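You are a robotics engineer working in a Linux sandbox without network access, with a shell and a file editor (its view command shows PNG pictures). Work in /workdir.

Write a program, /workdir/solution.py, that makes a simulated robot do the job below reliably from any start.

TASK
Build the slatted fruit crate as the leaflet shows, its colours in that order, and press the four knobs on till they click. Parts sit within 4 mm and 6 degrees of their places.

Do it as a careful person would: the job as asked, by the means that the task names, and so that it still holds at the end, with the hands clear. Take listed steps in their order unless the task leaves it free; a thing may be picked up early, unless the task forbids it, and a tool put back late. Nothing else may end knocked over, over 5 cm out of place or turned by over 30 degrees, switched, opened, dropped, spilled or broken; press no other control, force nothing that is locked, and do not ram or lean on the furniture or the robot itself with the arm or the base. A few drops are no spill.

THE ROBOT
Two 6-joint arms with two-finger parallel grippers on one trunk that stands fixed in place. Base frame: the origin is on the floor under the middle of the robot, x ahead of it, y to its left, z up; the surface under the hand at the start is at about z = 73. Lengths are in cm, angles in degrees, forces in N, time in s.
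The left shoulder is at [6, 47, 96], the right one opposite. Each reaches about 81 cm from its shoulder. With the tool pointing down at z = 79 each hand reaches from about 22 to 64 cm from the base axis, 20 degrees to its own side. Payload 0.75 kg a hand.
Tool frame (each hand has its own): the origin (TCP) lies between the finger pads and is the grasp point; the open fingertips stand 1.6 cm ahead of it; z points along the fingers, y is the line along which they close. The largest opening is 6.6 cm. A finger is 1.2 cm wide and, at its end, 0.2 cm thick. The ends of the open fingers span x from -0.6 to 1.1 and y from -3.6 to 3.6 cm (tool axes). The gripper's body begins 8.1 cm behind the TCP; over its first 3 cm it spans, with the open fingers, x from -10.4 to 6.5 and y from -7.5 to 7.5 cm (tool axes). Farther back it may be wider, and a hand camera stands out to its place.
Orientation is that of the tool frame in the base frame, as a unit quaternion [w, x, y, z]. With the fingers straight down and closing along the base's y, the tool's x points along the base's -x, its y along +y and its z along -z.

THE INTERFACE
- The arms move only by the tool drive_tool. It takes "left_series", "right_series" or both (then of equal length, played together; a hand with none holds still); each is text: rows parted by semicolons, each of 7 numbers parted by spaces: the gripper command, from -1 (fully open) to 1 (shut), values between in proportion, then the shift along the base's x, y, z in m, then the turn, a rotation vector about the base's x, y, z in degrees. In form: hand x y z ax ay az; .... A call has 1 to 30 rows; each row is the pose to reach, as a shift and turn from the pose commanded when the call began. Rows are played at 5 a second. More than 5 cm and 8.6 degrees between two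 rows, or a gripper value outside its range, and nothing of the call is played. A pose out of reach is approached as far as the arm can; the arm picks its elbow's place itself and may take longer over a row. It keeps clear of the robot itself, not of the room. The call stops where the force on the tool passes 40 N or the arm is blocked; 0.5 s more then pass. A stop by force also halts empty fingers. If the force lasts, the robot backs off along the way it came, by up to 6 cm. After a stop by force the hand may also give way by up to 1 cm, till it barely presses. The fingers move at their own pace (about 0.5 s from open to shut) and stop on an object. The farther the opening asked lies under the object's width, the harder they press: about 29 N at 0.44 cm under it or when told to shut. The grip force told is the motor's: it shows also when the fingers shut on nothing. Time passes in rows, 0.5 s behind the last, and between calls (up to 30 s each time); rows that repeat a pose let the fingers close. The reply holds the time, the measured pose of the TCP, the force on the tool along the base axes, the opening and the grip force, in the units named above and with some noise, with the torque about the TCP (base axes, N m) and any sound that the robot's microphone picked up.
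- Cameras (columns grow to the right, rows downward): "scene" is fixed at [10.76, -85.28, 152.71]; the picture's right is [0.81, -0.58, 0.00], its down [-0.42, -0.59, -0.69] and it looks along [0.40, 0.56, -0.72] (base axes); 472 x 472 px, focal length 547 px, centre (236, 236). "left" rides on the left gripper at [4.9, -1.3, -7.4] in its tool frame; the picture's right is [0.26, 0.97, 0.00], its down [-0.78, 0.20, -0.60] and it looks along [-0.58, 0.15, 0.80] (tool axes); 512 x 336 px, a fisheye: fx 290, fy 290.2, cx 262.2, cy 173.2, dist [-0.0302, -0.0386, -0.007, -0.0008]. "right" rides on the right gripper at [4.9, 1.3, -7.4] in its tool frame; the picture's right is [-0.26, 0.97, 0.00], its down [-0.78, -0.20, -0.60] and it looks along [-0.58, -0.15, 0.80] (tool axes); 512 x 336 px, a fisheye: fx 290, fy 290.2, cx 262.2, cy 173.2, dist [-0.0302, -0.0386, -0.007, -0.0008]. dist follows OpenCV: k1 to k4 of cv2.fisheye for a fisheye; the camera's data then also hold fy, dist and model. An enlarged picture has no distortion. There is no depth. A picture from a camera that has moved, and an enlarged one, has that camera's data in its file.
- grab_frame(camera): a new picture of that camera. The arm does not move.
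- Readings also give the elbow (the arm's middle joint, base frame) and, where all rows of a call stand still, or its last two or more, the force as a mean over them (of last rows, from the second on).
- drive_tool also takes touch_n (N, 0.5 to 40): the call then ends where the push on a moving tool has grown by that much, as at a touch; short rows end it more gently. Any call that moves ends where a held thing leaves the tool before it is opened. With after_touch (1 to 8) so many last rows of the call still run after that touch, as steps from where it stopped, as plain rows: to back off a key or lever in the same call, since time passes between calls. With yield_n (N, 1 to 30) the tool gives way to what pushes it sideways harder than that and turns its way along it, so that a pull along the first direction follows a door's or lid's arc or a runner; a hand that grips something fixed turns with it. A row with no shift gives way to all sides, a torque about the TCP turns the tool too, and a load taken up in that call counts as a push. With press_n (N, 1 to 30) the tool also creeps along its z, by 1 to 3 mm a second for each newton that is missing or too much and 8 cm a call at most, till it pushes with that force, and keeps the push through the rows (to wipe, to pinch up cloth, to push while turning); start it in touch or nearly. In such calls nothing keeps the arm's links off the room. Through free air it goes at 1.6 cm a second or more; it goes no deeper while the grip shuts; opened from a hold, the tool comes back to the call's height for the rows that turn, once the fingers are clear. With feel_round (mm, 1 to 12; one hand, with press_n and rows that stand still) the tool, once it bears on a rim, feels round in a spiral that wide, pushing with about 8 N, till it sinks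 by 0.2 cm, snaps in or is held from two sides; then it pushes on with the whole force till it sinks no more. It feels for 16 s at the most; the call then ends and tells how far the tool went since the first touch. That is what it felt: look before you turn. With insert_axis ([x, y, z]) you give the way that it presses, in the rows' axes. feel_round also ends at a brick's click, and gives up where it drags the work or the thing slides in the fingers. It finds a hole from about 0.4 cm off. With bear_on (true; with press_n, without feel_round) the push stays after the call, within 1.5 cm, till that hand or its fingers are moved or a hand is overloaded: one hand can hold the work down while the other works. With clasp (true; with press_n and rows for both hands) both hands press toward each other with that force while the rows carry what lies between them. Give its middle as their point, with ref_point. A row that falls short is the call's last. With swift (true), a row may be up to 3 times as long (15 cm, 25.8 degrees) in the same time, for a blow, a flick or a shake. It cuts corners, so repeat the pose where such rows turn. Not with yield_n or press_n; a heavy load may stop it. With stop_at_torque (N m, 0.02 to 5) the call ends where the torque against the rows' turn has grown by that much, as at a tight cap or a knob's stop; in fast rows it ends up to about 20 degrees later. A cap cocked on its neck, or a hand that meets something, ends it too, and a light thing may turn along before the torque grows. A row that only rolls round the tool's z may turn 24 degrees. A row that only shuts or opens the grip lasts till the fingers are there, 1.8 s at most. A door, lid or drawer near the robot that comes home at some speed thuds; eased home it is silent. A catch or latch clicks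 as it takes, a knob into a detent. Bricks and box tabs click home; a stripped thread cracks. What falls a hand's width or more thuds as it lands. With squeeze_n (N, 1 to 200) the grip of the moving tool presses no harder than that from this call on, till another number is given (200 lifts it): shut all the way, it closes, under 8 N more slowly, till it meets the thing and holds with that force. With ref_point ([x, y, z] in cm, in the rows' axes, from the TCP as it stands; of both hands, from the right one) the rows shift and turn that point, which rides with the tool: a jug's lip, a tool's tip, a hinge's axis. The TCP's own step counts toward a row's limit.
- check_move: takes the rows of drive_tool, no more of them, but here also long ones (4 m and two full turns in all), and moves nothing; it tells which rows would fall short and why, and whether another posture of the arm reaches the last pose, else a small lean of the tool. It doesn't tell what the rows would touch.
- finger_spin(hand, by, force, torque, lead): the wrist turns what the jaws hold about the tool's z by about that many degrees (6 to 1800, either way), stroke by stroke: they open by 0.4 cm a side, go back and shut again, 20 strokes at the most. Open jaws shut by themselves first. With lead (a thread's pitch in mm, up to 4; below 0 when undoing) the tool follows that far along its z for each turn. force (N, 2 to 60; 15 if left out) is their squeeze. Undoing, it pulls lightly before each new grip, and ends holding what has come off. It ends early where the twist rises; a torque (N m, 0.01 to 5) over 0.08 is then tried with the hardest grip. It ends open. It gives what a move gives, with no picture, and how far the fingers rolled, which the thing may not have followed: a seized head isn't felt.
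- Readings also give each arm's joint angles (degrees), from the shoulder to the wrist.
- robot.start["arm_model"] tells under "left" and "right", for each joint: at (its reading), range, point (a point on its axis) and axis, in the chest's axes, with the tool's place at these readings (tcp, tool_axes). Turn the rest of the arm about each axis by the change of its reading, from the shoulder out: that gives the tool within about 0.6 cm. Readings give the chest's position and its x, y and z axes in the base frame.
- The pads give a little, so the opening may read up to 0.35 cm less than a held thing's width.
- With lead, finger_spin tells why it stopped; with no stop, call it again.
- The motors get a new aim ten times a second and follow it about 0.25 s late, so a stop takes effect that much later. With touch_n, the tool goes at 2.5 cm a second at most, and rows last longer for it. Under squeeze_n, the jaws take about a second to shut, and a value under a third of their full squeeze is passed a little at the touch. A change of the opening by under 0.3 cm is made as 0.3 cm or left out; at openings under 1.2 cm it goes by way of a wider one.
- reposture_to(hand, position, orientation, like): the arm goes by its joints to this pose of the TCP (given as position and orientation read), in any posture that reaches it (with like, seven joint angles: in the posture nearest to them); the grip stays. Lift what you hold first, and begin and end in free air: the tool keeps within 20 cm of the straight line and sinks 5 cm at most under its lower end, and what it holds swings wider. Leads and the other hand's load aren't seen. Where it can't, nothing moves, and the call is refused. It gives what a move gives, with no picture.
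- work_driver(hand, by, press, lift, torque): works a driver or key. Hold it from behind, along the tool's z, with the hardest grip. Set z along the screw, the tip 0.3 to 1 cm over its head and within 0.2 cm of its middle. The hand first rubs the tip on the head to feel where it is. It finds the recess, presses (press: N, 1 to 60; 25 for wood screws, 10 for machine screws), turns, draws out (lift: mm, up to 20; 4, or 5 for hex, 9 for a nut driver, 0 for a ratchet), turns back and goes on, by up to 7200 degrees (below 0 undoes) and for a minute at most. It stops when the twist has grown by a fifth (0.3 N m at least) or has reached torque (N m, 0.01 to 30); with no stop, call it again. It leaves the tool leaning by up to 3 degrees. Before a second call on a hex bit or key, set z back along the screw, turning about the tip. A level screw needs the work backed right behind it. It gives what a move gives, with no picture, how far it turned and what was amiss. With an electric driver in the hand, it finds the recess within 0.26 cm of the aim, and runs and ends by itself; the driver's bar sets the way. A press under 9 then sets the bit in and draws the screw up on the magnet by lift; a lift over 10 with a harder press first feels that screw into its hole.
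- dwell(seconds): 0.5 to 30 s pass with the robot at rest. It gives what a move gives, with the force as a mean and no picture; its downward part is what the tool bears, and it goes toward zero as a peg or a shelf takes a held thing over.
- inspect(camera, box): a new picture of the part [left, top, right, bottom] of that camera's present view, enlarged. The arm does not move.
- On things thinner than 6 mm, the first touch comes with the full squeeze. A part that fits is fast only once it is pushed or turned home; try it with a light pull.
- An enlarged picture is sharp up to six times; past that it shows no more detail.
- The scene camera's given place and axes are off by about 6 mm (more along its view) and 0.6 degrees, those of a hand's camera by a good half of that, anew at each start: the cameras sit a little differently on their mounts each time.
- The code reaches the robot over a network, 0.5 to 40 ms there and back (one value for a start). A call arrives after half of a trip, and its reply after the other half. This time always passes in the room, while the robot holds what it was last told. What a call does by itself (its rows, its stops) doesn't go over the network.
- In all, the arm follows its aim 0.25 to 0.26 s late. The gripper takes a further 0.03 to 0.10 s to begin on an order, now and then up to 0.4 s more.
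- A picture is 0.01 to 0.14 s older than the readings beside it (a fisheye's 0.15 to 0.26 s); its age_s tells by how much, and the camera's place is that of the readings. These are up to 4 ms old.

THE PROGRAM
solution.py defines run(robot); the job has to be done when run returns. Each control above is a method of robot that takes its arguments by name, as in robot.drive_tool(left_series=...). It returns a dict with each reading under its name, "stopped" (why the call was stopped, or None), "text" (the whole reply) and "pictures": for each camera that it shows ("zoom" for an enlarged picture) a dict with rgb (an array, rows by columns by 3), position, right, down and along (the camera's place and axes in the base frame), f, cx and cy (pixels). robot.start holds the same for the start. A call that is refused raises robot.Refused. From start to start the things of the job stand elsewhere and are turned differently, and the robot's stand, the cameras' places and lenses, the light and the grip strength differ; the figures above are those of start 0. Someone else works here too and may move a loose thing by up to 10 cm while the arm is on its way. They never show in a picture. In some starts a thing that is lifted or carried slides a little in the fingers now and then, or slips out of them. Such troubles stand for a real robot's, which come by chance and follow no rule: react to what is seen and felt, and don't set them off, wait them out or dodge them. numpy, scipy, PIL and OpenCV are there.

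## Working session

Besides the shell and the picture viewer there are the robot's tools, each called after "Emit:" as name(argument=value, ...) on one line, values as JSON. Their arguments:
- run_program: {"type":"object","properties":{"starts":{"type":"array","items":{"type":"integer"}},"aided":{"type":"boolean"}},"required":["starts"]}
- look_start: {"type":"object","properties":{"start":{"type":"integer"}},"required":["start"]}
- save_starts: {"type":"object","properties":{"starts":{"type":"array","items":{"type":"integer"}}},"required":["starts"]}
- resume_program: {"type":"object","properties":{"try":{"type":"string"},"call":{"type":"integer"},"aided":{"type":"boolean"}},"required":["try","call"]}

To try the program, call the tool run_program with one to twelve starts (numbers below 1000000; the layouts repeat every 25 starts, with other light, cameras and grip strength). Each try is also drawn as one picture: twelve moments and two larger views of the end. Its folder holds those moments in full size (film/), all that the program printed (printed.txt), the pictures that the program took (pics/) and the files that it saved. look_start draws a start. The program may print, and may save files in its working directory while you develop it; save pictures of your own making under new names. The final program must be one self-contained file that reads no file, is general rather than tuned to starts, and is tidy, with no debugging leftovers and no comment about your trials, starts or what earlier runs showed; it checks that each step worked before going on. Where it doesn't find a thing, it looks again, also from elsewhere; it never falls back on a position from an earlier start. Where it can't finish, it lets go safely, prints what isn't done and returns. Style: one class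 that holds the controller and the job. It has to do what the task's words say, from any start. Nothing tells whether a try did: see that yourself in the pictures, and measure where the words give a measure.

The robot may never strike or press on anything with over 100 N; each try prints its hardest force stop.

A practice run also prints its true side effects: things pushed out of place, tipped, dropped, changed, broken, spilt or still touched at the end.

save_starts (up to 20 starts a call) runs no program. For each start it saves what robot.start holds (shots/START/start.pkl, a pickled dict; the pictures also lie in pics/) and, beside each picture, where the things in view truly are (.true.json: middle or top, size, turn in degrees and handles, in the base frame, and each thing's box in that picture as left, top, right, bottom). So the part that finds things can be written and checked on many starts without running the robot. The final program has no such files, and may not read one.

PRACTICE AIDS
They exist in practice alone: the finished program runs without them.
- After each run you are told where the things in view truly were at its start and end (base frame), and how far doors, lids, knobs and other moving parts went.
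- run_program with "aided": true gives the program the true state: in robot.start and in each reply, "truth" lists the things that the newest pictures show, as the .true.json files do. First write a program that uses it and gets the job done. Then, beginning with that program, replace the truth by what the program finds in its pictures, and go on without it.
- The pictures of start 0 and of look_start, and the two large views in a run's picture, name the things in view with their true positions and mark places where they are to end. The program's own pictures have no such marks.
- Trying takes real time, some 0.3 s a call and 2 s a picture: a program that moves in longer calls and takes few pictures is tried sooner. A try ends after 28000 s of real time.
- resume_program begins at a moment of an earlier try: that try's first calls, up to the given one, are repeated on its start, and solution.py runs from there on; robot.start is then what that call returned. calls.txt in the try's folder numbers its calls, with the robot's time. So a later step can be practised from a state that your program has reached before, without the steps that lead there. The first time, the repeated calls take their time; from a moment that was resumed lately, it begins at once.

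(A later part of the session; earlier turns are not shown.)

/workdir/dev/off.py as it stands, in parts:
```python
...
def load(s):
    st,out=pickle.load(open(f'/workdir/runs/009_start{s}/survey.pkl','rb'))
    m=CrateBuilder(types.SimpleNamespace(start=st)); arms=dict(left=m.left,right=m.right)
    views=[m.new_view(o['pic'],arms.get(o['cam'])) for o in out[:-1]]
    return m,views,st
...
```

View /workdir/runs/025_start58/film.png

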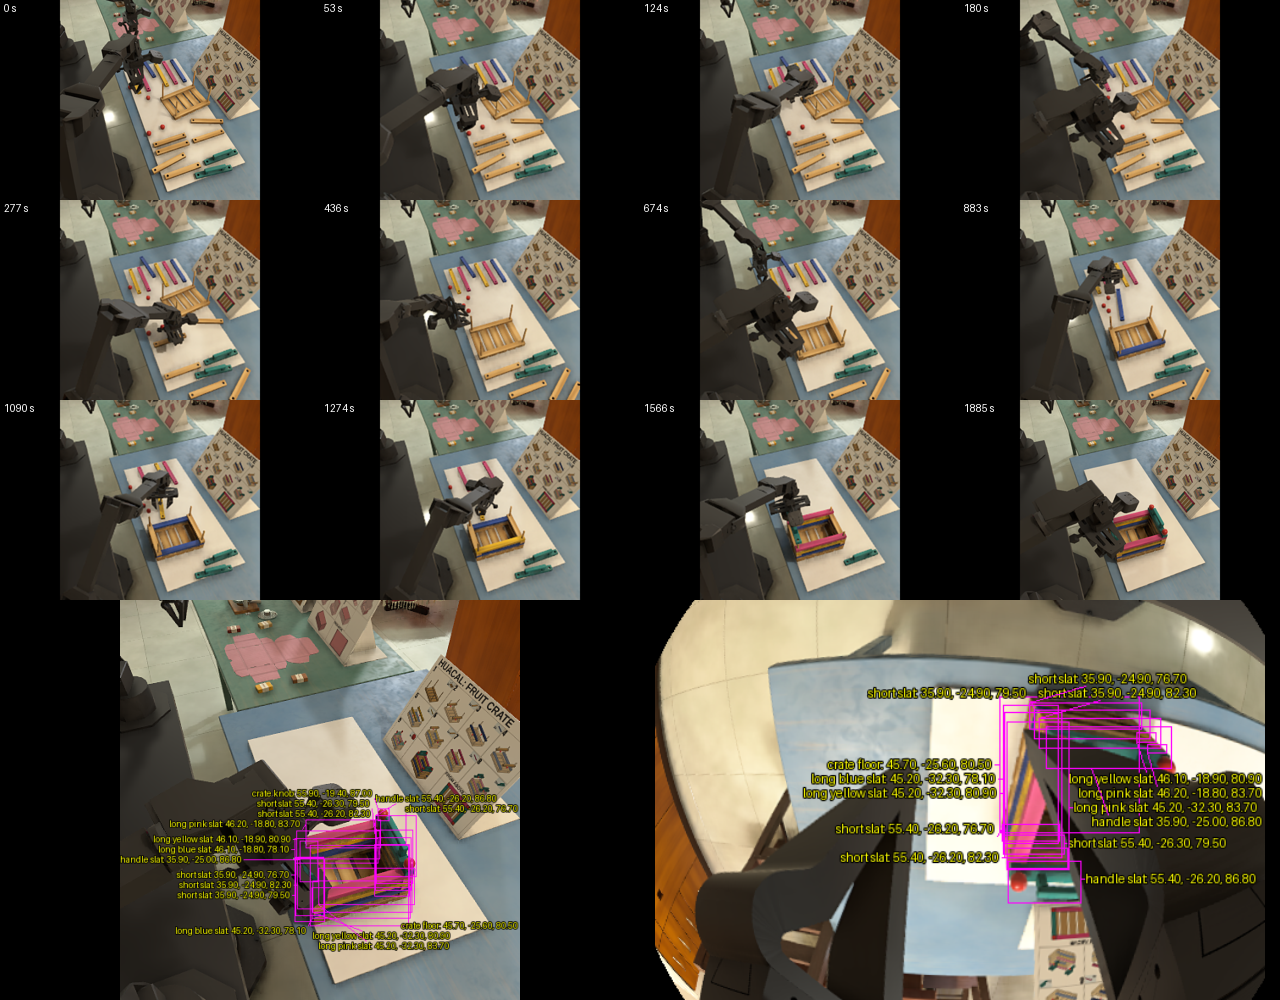

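```bash
cd /workdir && cat > /tmp/knobs.py <<'EOF'
import json,glob,numpy as np,os
from PIL import Image,ImageDraw
end={50:(39.6,-24.5,-97),52:(38.8,-23.1,-92),56:(36.2,-17.8,177),57:(44.0,-26.9,-93),58:(45.7,-25.6,-4),59:(38.6,-21.5,-86),60:(36.7,-20.4,-89),38:(36.4,-18.5,1),41:(39.7,-25.5,93),42:(43.7,-20.1,-164),43:(44.1,-28.9,-4),47:(42.7,-26.9,-83)}
C=130; W=Image.new('RGB',(2*(4*C+198),6*C))
for i,(s,(x,y,a)) in enumerate(end.items()):
    d=f'runs/025_start{s}/pics/'; a=np.radians(a); R=np.array([[np.cos(a),-np.sin(a)],[np.sin(a),np.cos(a)]])
    posts=np.array([[px,py] for px in(-9.8,9.8) for py in(-6.8,6.8)])@R.T+[x,y]
    key=lambda f:int(os.path.basename(f).split('_')[0])
    last={}; scene=[]
    for f in sorted(glob.glob(d+'*_zoom.json'),key=key):
        j=json.load(open(f)); p=np.array(j['position']); w=np.array(j['along'])
        if p[2]>130: scene.append(key(f)); continue
        h=p+w*(87-p[2])/w[2]; k=np.linalg.norm(posts-h[:2],axis=1)
        if k.min()<4 and p[2]>92: last[k.argmin()]=f
    ox,oy=(i%2)*(4*C+198),(i//2)*C
    for k,f in last.items(): W.paste(Image.open(f[:-4]+'png').convert('RGB').resize((C,C)),(ox+198+k*C,oy))
    W.paste(Image.open(sorted(glob.glob(d+'*_right.png'),key=key)[-1]).convert('RGB').resize((198,C)),(ox,oy))
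    ImageDraw.Draw(W).text((ox+3,oy+3),str(s),fill=(255,255,0))
    print(s,'surveys at pics',scene[::9],'posts',sorted(map(int,last)))
W.save('/tmp/k.png')
EOF
python /tmp/knobs.py; head -5 runs/025_start58/calls.txt; awk '{print NF}' runs/025_start*/calls.txt | sort | uniq -c
```

```text
50 surveys at pics [45] posts [0, 1, 2, 3]
52 surveys at pics [45] posts [0, 1, 2, 3]
56 surveys at pics [45] posts [0, 1, 2, 3]
57 surveys at pics [45, 383] posts [0, 1, 2, 3]
58 surveys at pics [45, 515, 727, 1059] posts [0, 1, 2, 3]
59 surveys at pics [10] posts [0, 1, 2, 3]
60 surveys at pics [45, 244, 463, 654] posts [0, 1, 2, 3]
38 surveys at pics [45, 199, 438] posts [1, 2, 3]
41 surveys at pics [45, 582] posts [0, 1, 2, 3]
42 surveys at pics [45, 663, 1033] posts [0, 1, 2, 3]
43 surveys at pics [45, 766, 924] posts [0, 2, 3]
47 surveys at pics [45] posts [0, 1, 2, 3]
1 0.7 s drive_tool
2 1.6 s drive_tool
3 2.4 s drive_tool
4 3.3 s drive_tool
5 5.6 s drive_tool
  16111 4
```

View /tmp/k.png

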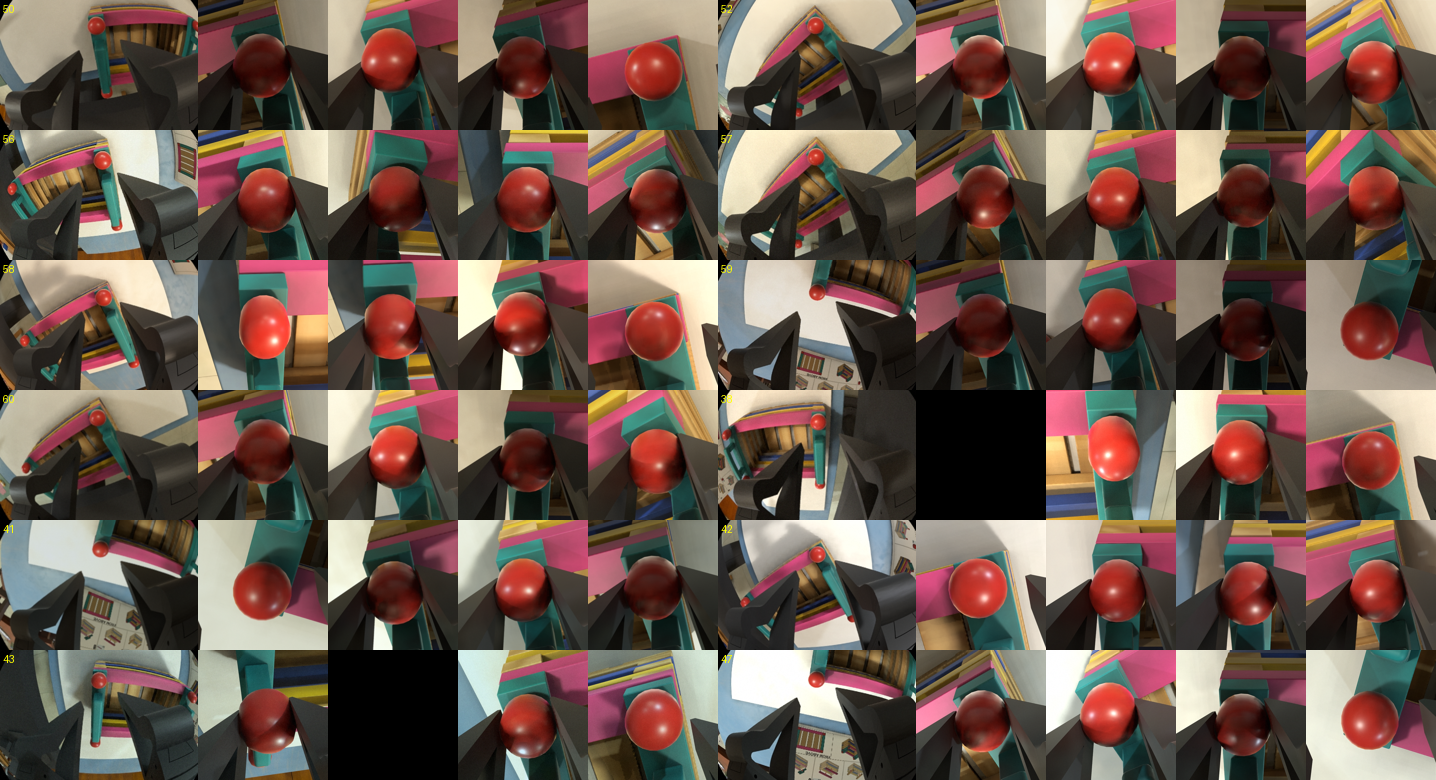

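```bash
cd /workdir && python - <<'EOF'
s=open('/tmp/knobs.py').read()
s=s.replace("w=np.array(j['along'])","sz=Image.open(f[:-4]+'png').size; w=np.array(j['along'])+(sz[0]/2-j['cx'])/j['f']*np.array(j['right'])+(sz[1]/2-j['cy'])/j['f']*np.array(j['down'])").replace("k.min()<4 and p[2]>92","k.min()<1.5")
open('/tmp/knobs.py','w').write(s)
EOF
python /tmp/knobs.py
```

```text
50 surveys at pics [45] posts [0, 1, 2, 3]
52 surveys at pics [45] posts [0, 1, 2, 3]
56 surveys at pics [45] posts [0, 1, 2, 3]
57 surveys at pics [45, 383] posts [0, 1, 2, 3]
58 surveys at pics [45, 515, 727, 1059] posts [0, 1, 2, 3]
59 surveys at pics [10] posts [0, 1, 2, 3]
60 surveys at pics [45, 244, 463, 654] posts [0, 1, 2, 3]
38 surveys at pics [45, 199, 438] posts [0, 1, 2, 3]
41 surveys at pics [45, 582] posts [0, 1, 2, 3]
42 surveys at pics [45, 663, 1033] posts [0, 1, 2, 3]
43 surveys at pics [45, 766, 924] posts [0, 1, 2, 3]
47 surveys at pics [45] posts [0, 1, 2, 3]
```

View /tmp/k.png

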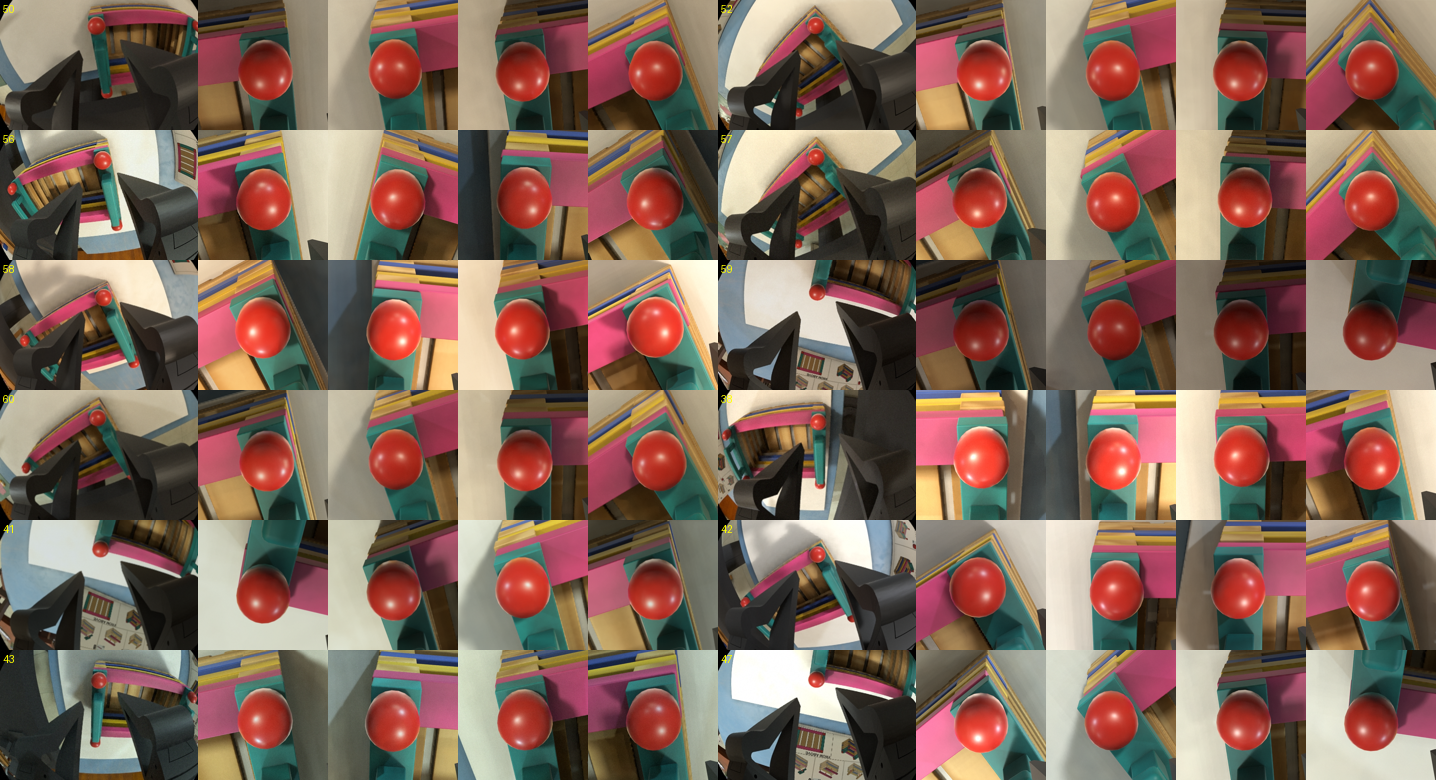

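```bash
cd /workdir && cat > /tmp/inc.py <<'EOF'
import json,glob,numpy as np,os
from PIL import Image,ImageDraw
ev={57:[383],58:[515,727,1059],60:[244,463,654],38:[199,438],41:[582],42:[663,1033],43:[766,924]}
key=lambda f:int(os.path.basename(f).split('_')[0])
cells=[]
for s,ns in ev.items():
    d=f'runs/025_start{s}/pics/'
    allp=sorted([f for f in glob.glob(d+'*.png') if key(f)>0],key=key)
    calls=[l.split() for l in open(f'runs/025_start{s}/calls.txt')]
    pc=[i for i,c in enumerate(calls) if c[3] in('grab_frame','inspect')]
    assert len(pc)==len(allp),(len(pc),len(allp))
    for n in ns:
        i=[key(f) for f in allp].index(n)-1
        j=i-1
        while allp[j].endswith('left.png'):
            p=json.load(open(allp[j][:-3]+'json'))['position']
            if i-j>5: break
            j-=1
        first=j+1
        while allp[j].endswith('zoom.png'): j-=1
        seq=' '.join(f"{c[3][0]}{c[3][1]}{float(c[1])-float(b[1]):.1f}" for b,c in zip(calls[pc[j]:pc[first]],calls[pc[j]+1:pc[first]+1]))
        print(s,n,os.path.basename(allp[j]),'call',pc[j]+1,'t',calls[pc[j]][1],seq)
        im=Image.open(allp[j]).convert('RGB').resize((380,250)); ImageDraw.Draw(im).text((3,3),f'{s} {n}',fill=(255,255,0)); cells.append(im)
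W=Image.new('RGB',(4*380,4*250))
for k,im in enumerate(cells): W.paste(im,(k%4*380,k//4*250))
W.save('/tmp/inc.png')
EOF
python /tmp/inc.py
python - <<'EOF'
import numpy as np
D={
50:"39.6 -24.5 -97|38.4 -34.2 76.7 173|40.7 -14.8 79.5 -7|32.8 -23.7 78.1 -97|46.3 -25.3 78.1 -97|40.8 -14.8 82.3 -6|38.3 -34.3 82.3 -7|32.9 -23.7 80.9 -97|46.3 -25.4 80.9 -97|38.4 -34.3 79.5 -7|40.7 -14.7 76.7 -7|32.7 -23.8 83.7 -97|46.3 -25.4 83.7 84|38.4 -34.2 86.8 173|40.7 -14.8 86.8 173",
52:"38.8 -23.1 -92|39.1 -13.3 76.7 -2|38.5 -32.9 76.7 -2|32.1 -22.8 78.1 -92|45.5 -23.4 78.1 -92|39.2 -13.3 79.5 178|38.4 -32.9 79.5 -2|32.0 -22.9 80.9 -92|45.5 -23.4 80.9 -92|38.4 -32.9 82.3 178|39.2 -13.4 82.3 -2|31.9 -22.8 83.7 -92|45.5 -23.3 83.7 -92|39.2 -13.3 86.8 -2|38.4 -32.8 86.8 178",
56:"36.2 -17.8 177|46.0 -18.2 79.5 87|45.9 -18.2 76.7 -93|35.9 -24.6 78.1 178|36.4 -11.1 78.1 -2|45.9 -18.3 82.3 -93|26.4 -17.4 82.3 88|35.8 -24.6 80.9 178|36.5 -11.0 80.9 177|26.4 -17.4 79.5 87|26.4 -17.4 76.7 -93|35.9 -24.6 83.7 177|36.4 -11.0 83.7 178|26.4 -17.4 86.8 88|45.9 -18.2 86.8 -93",
57:"44.0 -26.9 -93|44.4 -17.1 76.7 -2|43.5 -36.7 79.5 -3|50.7 -27.1 78.1 -93|37.2 -26.6 78.1 -92|43.5 -36.6 76.7 -2|44.4 -17.0 79.5 -3|37.2 -26.6 80.9 -92|50.7 -27.2 80.9 -93|43.5 -36.7 82.3 177|44.4 -17.1 82.3 -3|37.2 -26.5 83.7 -93|50.8 -27.1 83.7 87|44.4 -17.1 86.8 -3|43.5 -36.7 86.8 -2",
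58:"45.7 -25.6 -4|55.4 -26.2 82.3 86|35.9 -24.9 82.3 -94|46.1 -18.8 78.1 176|45.2 -32.3 78.1 -4|35.9 -24.9 79.5 86|35.9 -24.9 76.7 -94|46.1 -18.9 80.9 176|45.2 -32.3 80.9 176|55.4 -26.2 76.7 -94|55.4 -26.3 79.5 86|46.2 -18.8 83.7 176|45.2 -32.3 83.7 176|35.9 -25.0 86.8 -94|55.4 -26.2 86.8 -94",
59:"38.6 -21.5 -86|37.9 -11.7 76.7 -176|37.9 -11.8 79.5 4|45.4 -21.0 78.1 94|31.9 -22.0 78.1 -86|39.5 -31.2 76.7 4|39.5 -31.2 79.5 -176|31.9 -21.9 80.9 94|45.4 -21.0 80.9 -86|39.5 -31.3 82.3 4|37.9 -11.7 82.3 5|31.8 -22.1 83.7 94|45.4 -20.9 83.7 94|39.4 -31.2 86.8 4|38.0 -11.7 86.8 4",
60:"36.7 -20.4 -89|36.9 -30.1 76.7 1|36.7 -10.6 82.3 1|30.0 -20.4 78.1 -89|43.5 -20.4 78.1 91|36.9 -30.2 79.5 1|36.8 -30.2 82.3 -180|29.9 -20.4 80.9 -89|43.5 -20.2 80.9 -89|36.7 -10.5 76.7 -179|36.7 -10.6 79.5 1|29.9 -20.4 83.7 -89|43.5 -20.2 83.7 -89|36.8 -30.1 86.8 1|36.6 -10.6 86.8 1",
38:"36.4 -18.5 1|26.5 -18.8 82.3 -89|46.1 -18.2 79.5 91|36.5 -25.3 78.1 -178|36.2 -11.7 78.1 -178|26.6 -18.6 79.5 -88|46.1 -18.1 82.3 91|36.5 -25.2 80.9 -179|36.1 -11.6 80.9 -179|46.2 -18.2 76.7 -89|26.6 -18.7 76.7 -88|36.6 -25.2 83.7 -179|36.1 -11.6 83.7 -178|26.5 -18.6 86.8 91|46.1 -18.1 86.8 -89",
41:"39.7 -25.5 93|40.1 -35.3 76.7 3|39.2 -15.8 76.7 -177|46.5 -25.3 78.1 93|33.0 -25.8 78.1 93|39.3 -15.7 79.5 -177|40.2 -35.2 79.5 -177|46.5 -25.2 80.9 -87|33.0 -25.8 80.9 92|40.1 -35.3 82.3 3|39.4 -15.7 82.3 -177|32.9 -25.9 83.7 -87|46.5 -25.3 83.7 -87|40.1 -35.3 86.8 -177|39.2 -15.8 86.8 3",
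42:"43.7 -20.1 -164|53.1 -17.5 82.3 -74|53.1 -17.5 76.7 106|45.5 -26.6 78.1 -164|41.8 -13.6 78.1 16|53.0 -17.5 79.5 106|34.2 -22.7 82.3 106|41.7 -13.6 80.9 -164|45.5 -26.7 80.9 -164|34.2 -22.8 76.7 -74|34.2 -22.8 79.5 106|45.6 -26.7 83.7 -164|41.8 -13.7 83.7 -164|34.2 -22.7 86.8 -74|53.1 -17.4 86.8 106",
43:"44.1 -28.9 -4|34.3 -28.2 76.7 86|34.4 -28.1 82.3 86|43.6 -35.6 78.1 -4|44.6 -22.1 78.1 -4|53.8 -29.5 79.5 86|34.3 -28.2 79.5 -94|44.6 -22.1 80.9 176|43.6 -35.6 80.9 176|53.9 -29.5 76.7 86|53.9 -29.6 82.3 86|43.7 -35.6 83.7 176|44.6 -22.0 83.7 -4|53.8 -29.6 86.8 -94|34.4 -28.1 86.8 -94",
47:"42.7 -26.9 -83|41.5 -17.2 76.7 7|41.4 -17.3 79.5 7|35.9 -27.8 78.1 97|49.4 -26.1 78.1 97|43.9 -36.7 79.5 7|43.9 -36.7 82.3 -172|35.9 -27.9 80.9 -83|49.4 -26.1 80.9 -83|41.5 -17.3 82.3 7|43.9 -36.6 76.7 -173|35.9 -27.9 83.7 -83|49.4 -26.2 83.7 -83|41.5 -17.2 86.8 7|43.9 -36.6 86.8 7"}
for s,t in D.items():
    r=[np.array(x.split(),float) for x in t.split('|')]; c=r[0]; a=np.radians(c[2]); R=np.array([[np.cos(a),-np.sin(a)],[np.sin(a),np.cos(a)]]); e=[];g=[];seats=set()
    for p in r[1:]:
        l=(p[:2]-c[:2])@R; lg=p[2] in(78.1,80.9,83.7)
        e.append(np.linalg.norm(abs(l)-([0,6.8] if lg else [9.8,0]))); g.append(abs((p[3]-c[2]+(0 if lg else 90)+90)%180-90)); seats.add((p[2],np.sign(l[int(lg)])))
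    print(s,'seats',len(seats),'worst mm %.1f'%(10*max(e)),'deg',max(g))
EOF
```

```text
57 383 360_left.png call 324 t 399.7 dr6.6 dr1.0 dw1.1 gr0.0
58 515 480_left.png call 439 t 530.2 dr0.7 dr0.7 dr0.7 dr0.7 dr0.8 dr0.7 dr2.6 dr1.2 dr2.1 dr0.7 dr0.9 dr0.9 dr0.9 dr3.3 dw1.0 gr0.0
58 727 701_right.png call 652 t 792.8 dr1.7 dr0.8 dr1.3 dr0.9 dr0.9 dr2.8 dr2.3 dw1.0 gr0.0
58 1059 1025_right.png call 969 t 1155.9 dr0.9 dr0.7 dr0.7 dr0.7 dr0.7 dr0.7 dr3.1 dr0.7 dr2.0 dr0.8 dr0.9 dr0.9 dr0.9 dr3.1 dr2.4 dw1.0 gr0.0
60 244 209_right.png call 181 t 255.4 in0.0 dr0.7 dr0.7 dr0.9 dr0.8 dr0.7 dr0.7 dr2.5 dr1.2 dr0.9 dr0.9 dr4.2 dr2.3 dw1.0 gr0.0
60 463 434_right.png call 394 t 520.2 dr0.8 dr0.7 dr0.7 dr1.1 dr1.0 dr0.9 dr2.1 dr2.4 dw1.0 gr0.0
60 654 630_right.png call 583 t 752.0 dr0.9 dr0.9 dr3.3 dr2.4 dw1.0 gr0.0
38 199 163_right.png call 141 t 184.2 dr0.8 dr0.8 dr0.7 dr0.7 dr0.8 dr0.7 dr1.2 dr2.7 dr0.7 dr1.8 dr1.0 dr2.7 dr2.2 dw1.0 gr0.0
38 438 415_left.png call 377 t 472.3 dr6.6 dr0.7 dw1.1 gr0.0
41 582 555_right.png call 512 t 636.9 dr1.9 dr0.7 dr1.8 dr1.4 dr0.9 dr3.4 dr2.2 dw1.0 gr0.0
42 663 628_right.png call 582 t 646.9 dr0.7 dr0.7 dr0.9 dr0.7 dr0.7 dr0.9 dr2.4 dr0.7 dr2.3 dr0.7 dr0.9 dr0.9 dr1.0 dr3.7 dr2.2 dw1.0 gr0.0
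42 1033 1011_left.png call 956 t 1056.4 dr6.6 dr0.7 dw1.0 gr0.1
43 766 742_right.png call 694 t 745.0 dr0.8 dr0.9 dr3.1 dr2.3 dw1.0 gr0.0
43 924 888_right.png call 836 t 930.3 dr0.7 dr0.7 dr0.9 dr0.7 dr0.7 dr0.7 dr1.2 dr2.5 dr0.7 dr2.2 dr0.7 dr0.9 dr0.9 dr1.0 dr3.1 dr2.3 dw1.1 gr0.0
50 seats 14 worst mm 2.0 deg 1.0
52 seats 14 worst mm 1.2 deg 0.0
56 seats 14 worst mm 1.8 deg 1.0
57 seats 14 worst mm 1.8 deg 1.0
58 seats 14 worst mm 1.1 deg 0.0
59 seats 14 worst mm 2.3 deg 1.0
60 seats 14 worst mm 2.0 deg 1.0
38 seats 14 worst mm 2.5 deg 1.0
41 seats 14 worst mm 2.1 deg 1.0
42 seats 14 worst mm 1.6 deg 0.0
43 seats 14 worst mm 1.4 deg 0.0
47 seats 14 worst mm 1.8 deg 1.0
```

View /tmp/inc.png

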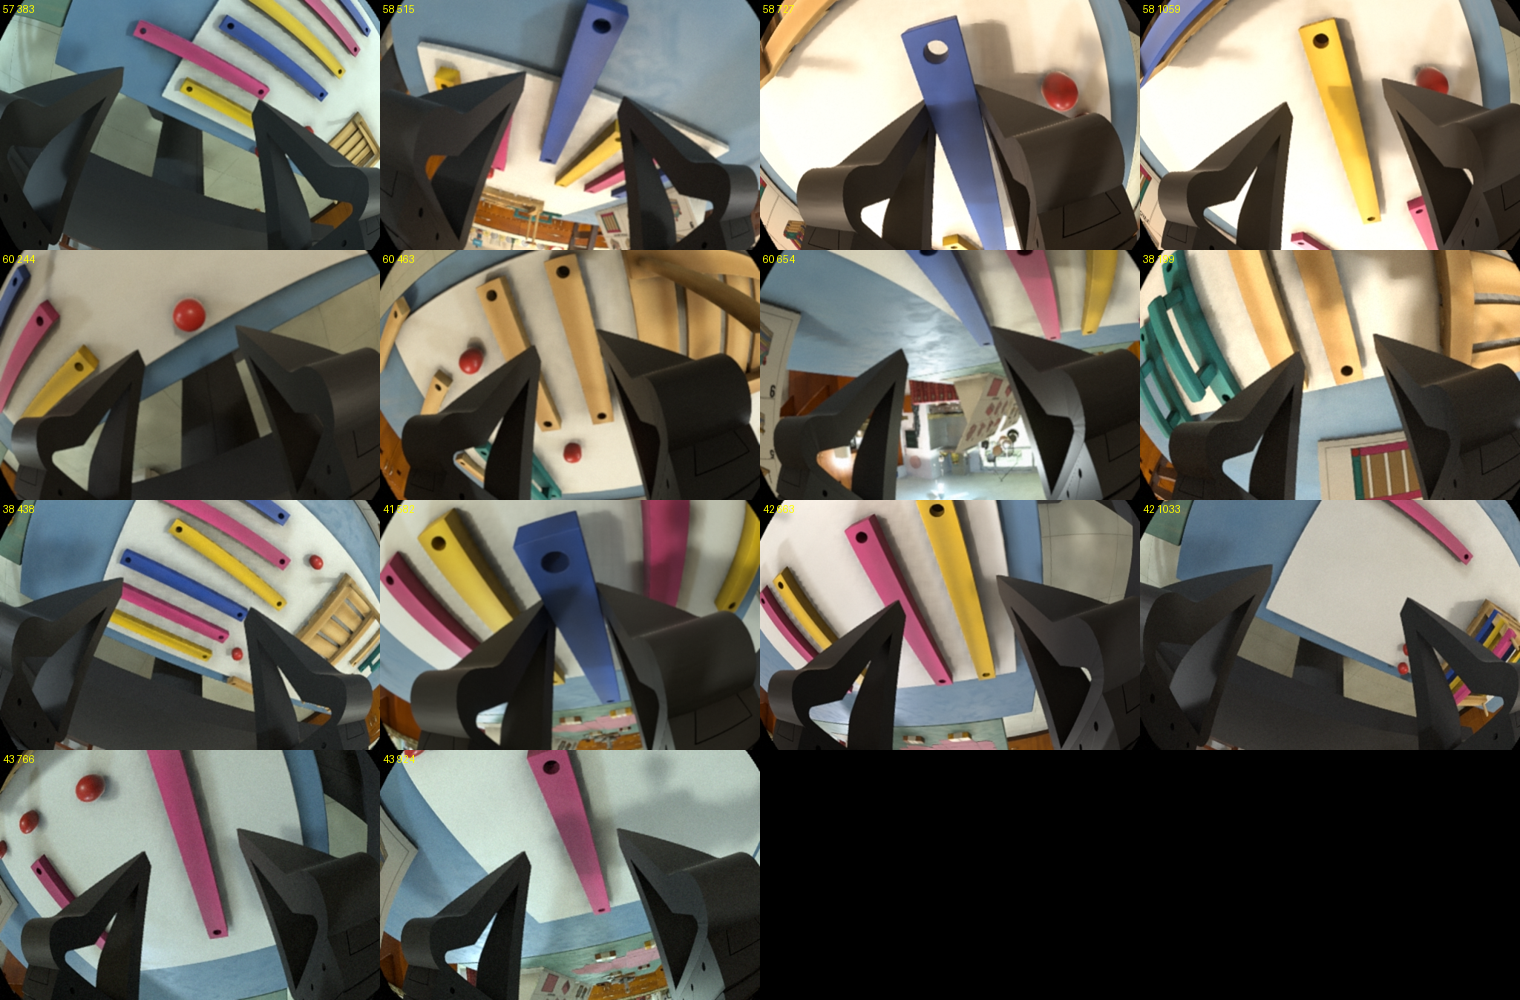

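```bash
cd /workdir && cat > /tmp/inc2.py <<'EOF'
import json,glob,numpy as np,os
from PIL import Image,ImageDraw
key=lambda f:int(os.path.basename(f).split('_')[0]); cells=[]
for s,n in ((57,383),(38,438),(42,1033)):
    d=f'runs/025_start{s}/pics/'
    allp=sorted([f for f in glob.glob(d+'*.png') if key(f)>0],key=key)
    calls=[l.split() for l in open(f'runs/025_start{s}/calls.txt')]
    pc=[i for i,c in enumerate(calls) if c[3] in('grab_frame','inspect')]
    i=[key(f) for f in allp].index(n)
    print('==',s)
    for j in range(i-15,i):
        seq=' '.join(f"{c[3][0]}{c[3][1]}{float(c[1])-float(b[1]):.1f}" for b,c in zip(calls[pc[j]:pc[j+1]],calls[pc[j]+1:pc[j+1]+1]))
        print(os.path.basename(allp[j]),np.round(json.load(open(allp[j][:-3]+'json'))['position']),seq)
    for j in range(i-12,i-8):
        im=Image.open(allp[j]).convert('RGB').resize((380,250)); ImageDraw.Draw(im).text((3,3),f'{s} {os.path.basename(allp[j])}',fill=(255,255,0)); cells.append(im)
W=Image.new('RGB',(4*380,3*250))
for k,im in enumerate(cells): W.paste(im,(k%4*380,k//4*250))
W.save('/tmp/inc.png')
EOF
python /tmp/inc2.py
```

```text
== 57
301_right.png [ 34. -47.  87.] dr1.8 dr0.8 dw1.0 gr0.0
305_right.png [ 35. -35. 100.] dr0.9 dr0.7 dr0.8 dr0.7 dr1.0 dr0.7 dr0.9 dr0.7 dw1.0 gr0.1
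316_right.png [ 35. -35.  95.] dr0.8 dr0.8 dr0.7 dr0.8 dr0.7 dr0.8 dr0.8 dr0.8 dr1.4 dr1.3 dw1.1 gr0.0
328_right.png [ 35. -35.  99.] dr2.5 dw1.0 gr0.1
332_right.png [ 48. -67.  88.] dr0.8 dr0.8 dr0.7 dr0.8 dr0.7 dr0.8 dr2.4 dr1.3 dr2.1 dr0.9 dr0.8 dr1.3 dr0.8 dr0.9 dr3.4 dr2.2 dw1.0 gr0.1
351_left.png [ 24.  12. 109.] dr1.2 dw1.0 gr0.0
354_left.png [ 34.  12. 104.] dr2.4 dw1.0 gr0.1
357_left.png [ 40.  35. 106.] dr2.5 dw1.1 gr0.0
360_left.png [ 51.  23. 104.] dr6.6 dr1.0 dw1.1 gr0.0
364_left.png [ 39.   1. 103.] dr2.8 dw1.0 gr0.1
368_left.png [ 38.  20. 102.] dr1.6 dw1.0 gr0.0
371_left.png [ 27.  18. 101.] dr3.0 dw1.0 gr0.1
374_left.png [ 34.  20. 104.] dr5.8 dw1.0 gr0.0
377_left.png [ 50.  25. 101.] dr4.5 dr2.6 dw1.0 gr0.1
382_right.png [ 23.  -8. 108.] in0.0
== 38
377_right.png [ 32. -14.  87.] in0.0
378_zoom.png [ 31. -14.  87.] dr2.8 dw1.0 gr0.0
381_right.png [26.  1. 90.] in0.1
382_zoom.png [26.  1. 90.] dr6.8 dr0.9 dw1.1 gr0.0
386_right.png [40. -4. 90.] dr0.8 dr0.8 dr0.7 dr0.8 dr0.7 dr0.7 dr2.0 dr0.9 dr0.9 dr1.0 dr0.7 dr0.8 dr0.7 dr1.8 dr0.9 dr5.6 dr2.1 dw1.1 gr0.0
406_left.png [ 24.  12. 109.] dr1.2 dw1.0 gr0.0
409_left.png [ 34.  12. 104.] dr2.4 dw1.1 gr0.0
412_left.png [ 41.  35. 105.] dr2.6 dw1.0 gr0.0
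415_left.png [ 52.  23. 103.] dr6.6 dr0.7 dw1.1 gr0.0
420_left.png [ 40.   1. 104.] dr2.8 dw1.0 gr0.0
423_left.png [ 38.  20. 102.] dr1.6 dw1.0 gr0.1
426_left.png [ 28.  18. 101.] dr2.9 dw1.1 gr0.0
429_left.png [ 34.  20. 104.] dr5.8 dw1.0 gr0.0
432_left.png [ 50.  25. 101.] dr4.4 dr2.6 dw1.0 gr0.1
437_right.png [ 23.  -9. 108.] in0.0
== 42
958_right.png [36. -3. 84.] dr3.0 dr0.9 dw1.1 gr0.0
962_right.png [ 27. -16.  98.] dr0.9 dr0.8 dr0.8 dr0.7 dr0.7 dr0.8 dr0.7 dr0.7 dr0.7 dw1.1 gr0.0
973_right.png [ 28. -15.  93.] dr0.9 dr0.8 dr0.7 dr0.9 dr1.3 dw1.1 gr0.0
980_right.png [ 28. -15.  97.] dr3.4 dr3.6 dw1.0 gr0.0
985_left.png [56. 10. 88.] dr0.8 dr0.8 dr0.7 dr0.8 dr0.7 dr0.7 dr3.4 dr1.2 dr2.1 dr1.0 dr0.7 dr0.9 dr1.0 dr0.9 dr3.0 dw1.0 gr0.0
1002_left.png [ 25.  12. 111.] dr1.3 dw1.0 gr0.1
1005_left.png [ 34.  13. 104.] dr2.3 dw1.0 gr0.0
1008_left.png [ 41.  35. 105.] dr2.7 dw1.0 gr0.0
1011_left.png [ 52.  22. 104.] dr6.6 dr0.7 dw1.0 gr0.1
1015_left.png [ 39.   1. 103.] dr2.7 dw1.0 gr0.0
1018_left.png [ 38.  21. 102.] dr1.6 dw1.0 gr0.0
1021_left.png [ 27.  18. 101.] dr3.2 dw1.0 gr0.0
1024_left.png [ 34.  20. 104.] dr5.8 dw1.0 gr0.0
1028_left.png [ 50.  25. 101.] dr4.4 dr2.5 dw1.1 gr0.0
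1032_right.png [ 24.  -8. 109.] in0.0
```

View /tmp/inc.png

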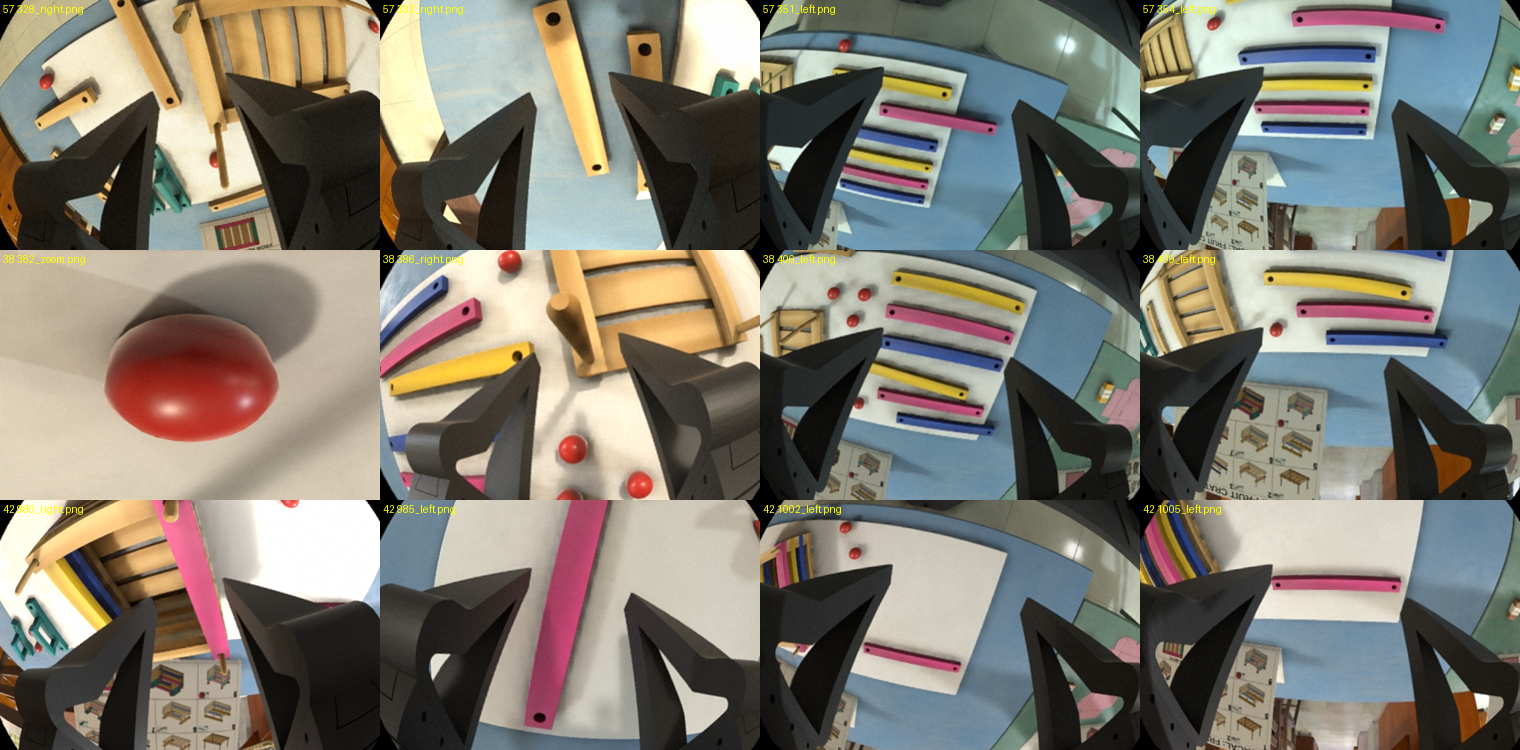

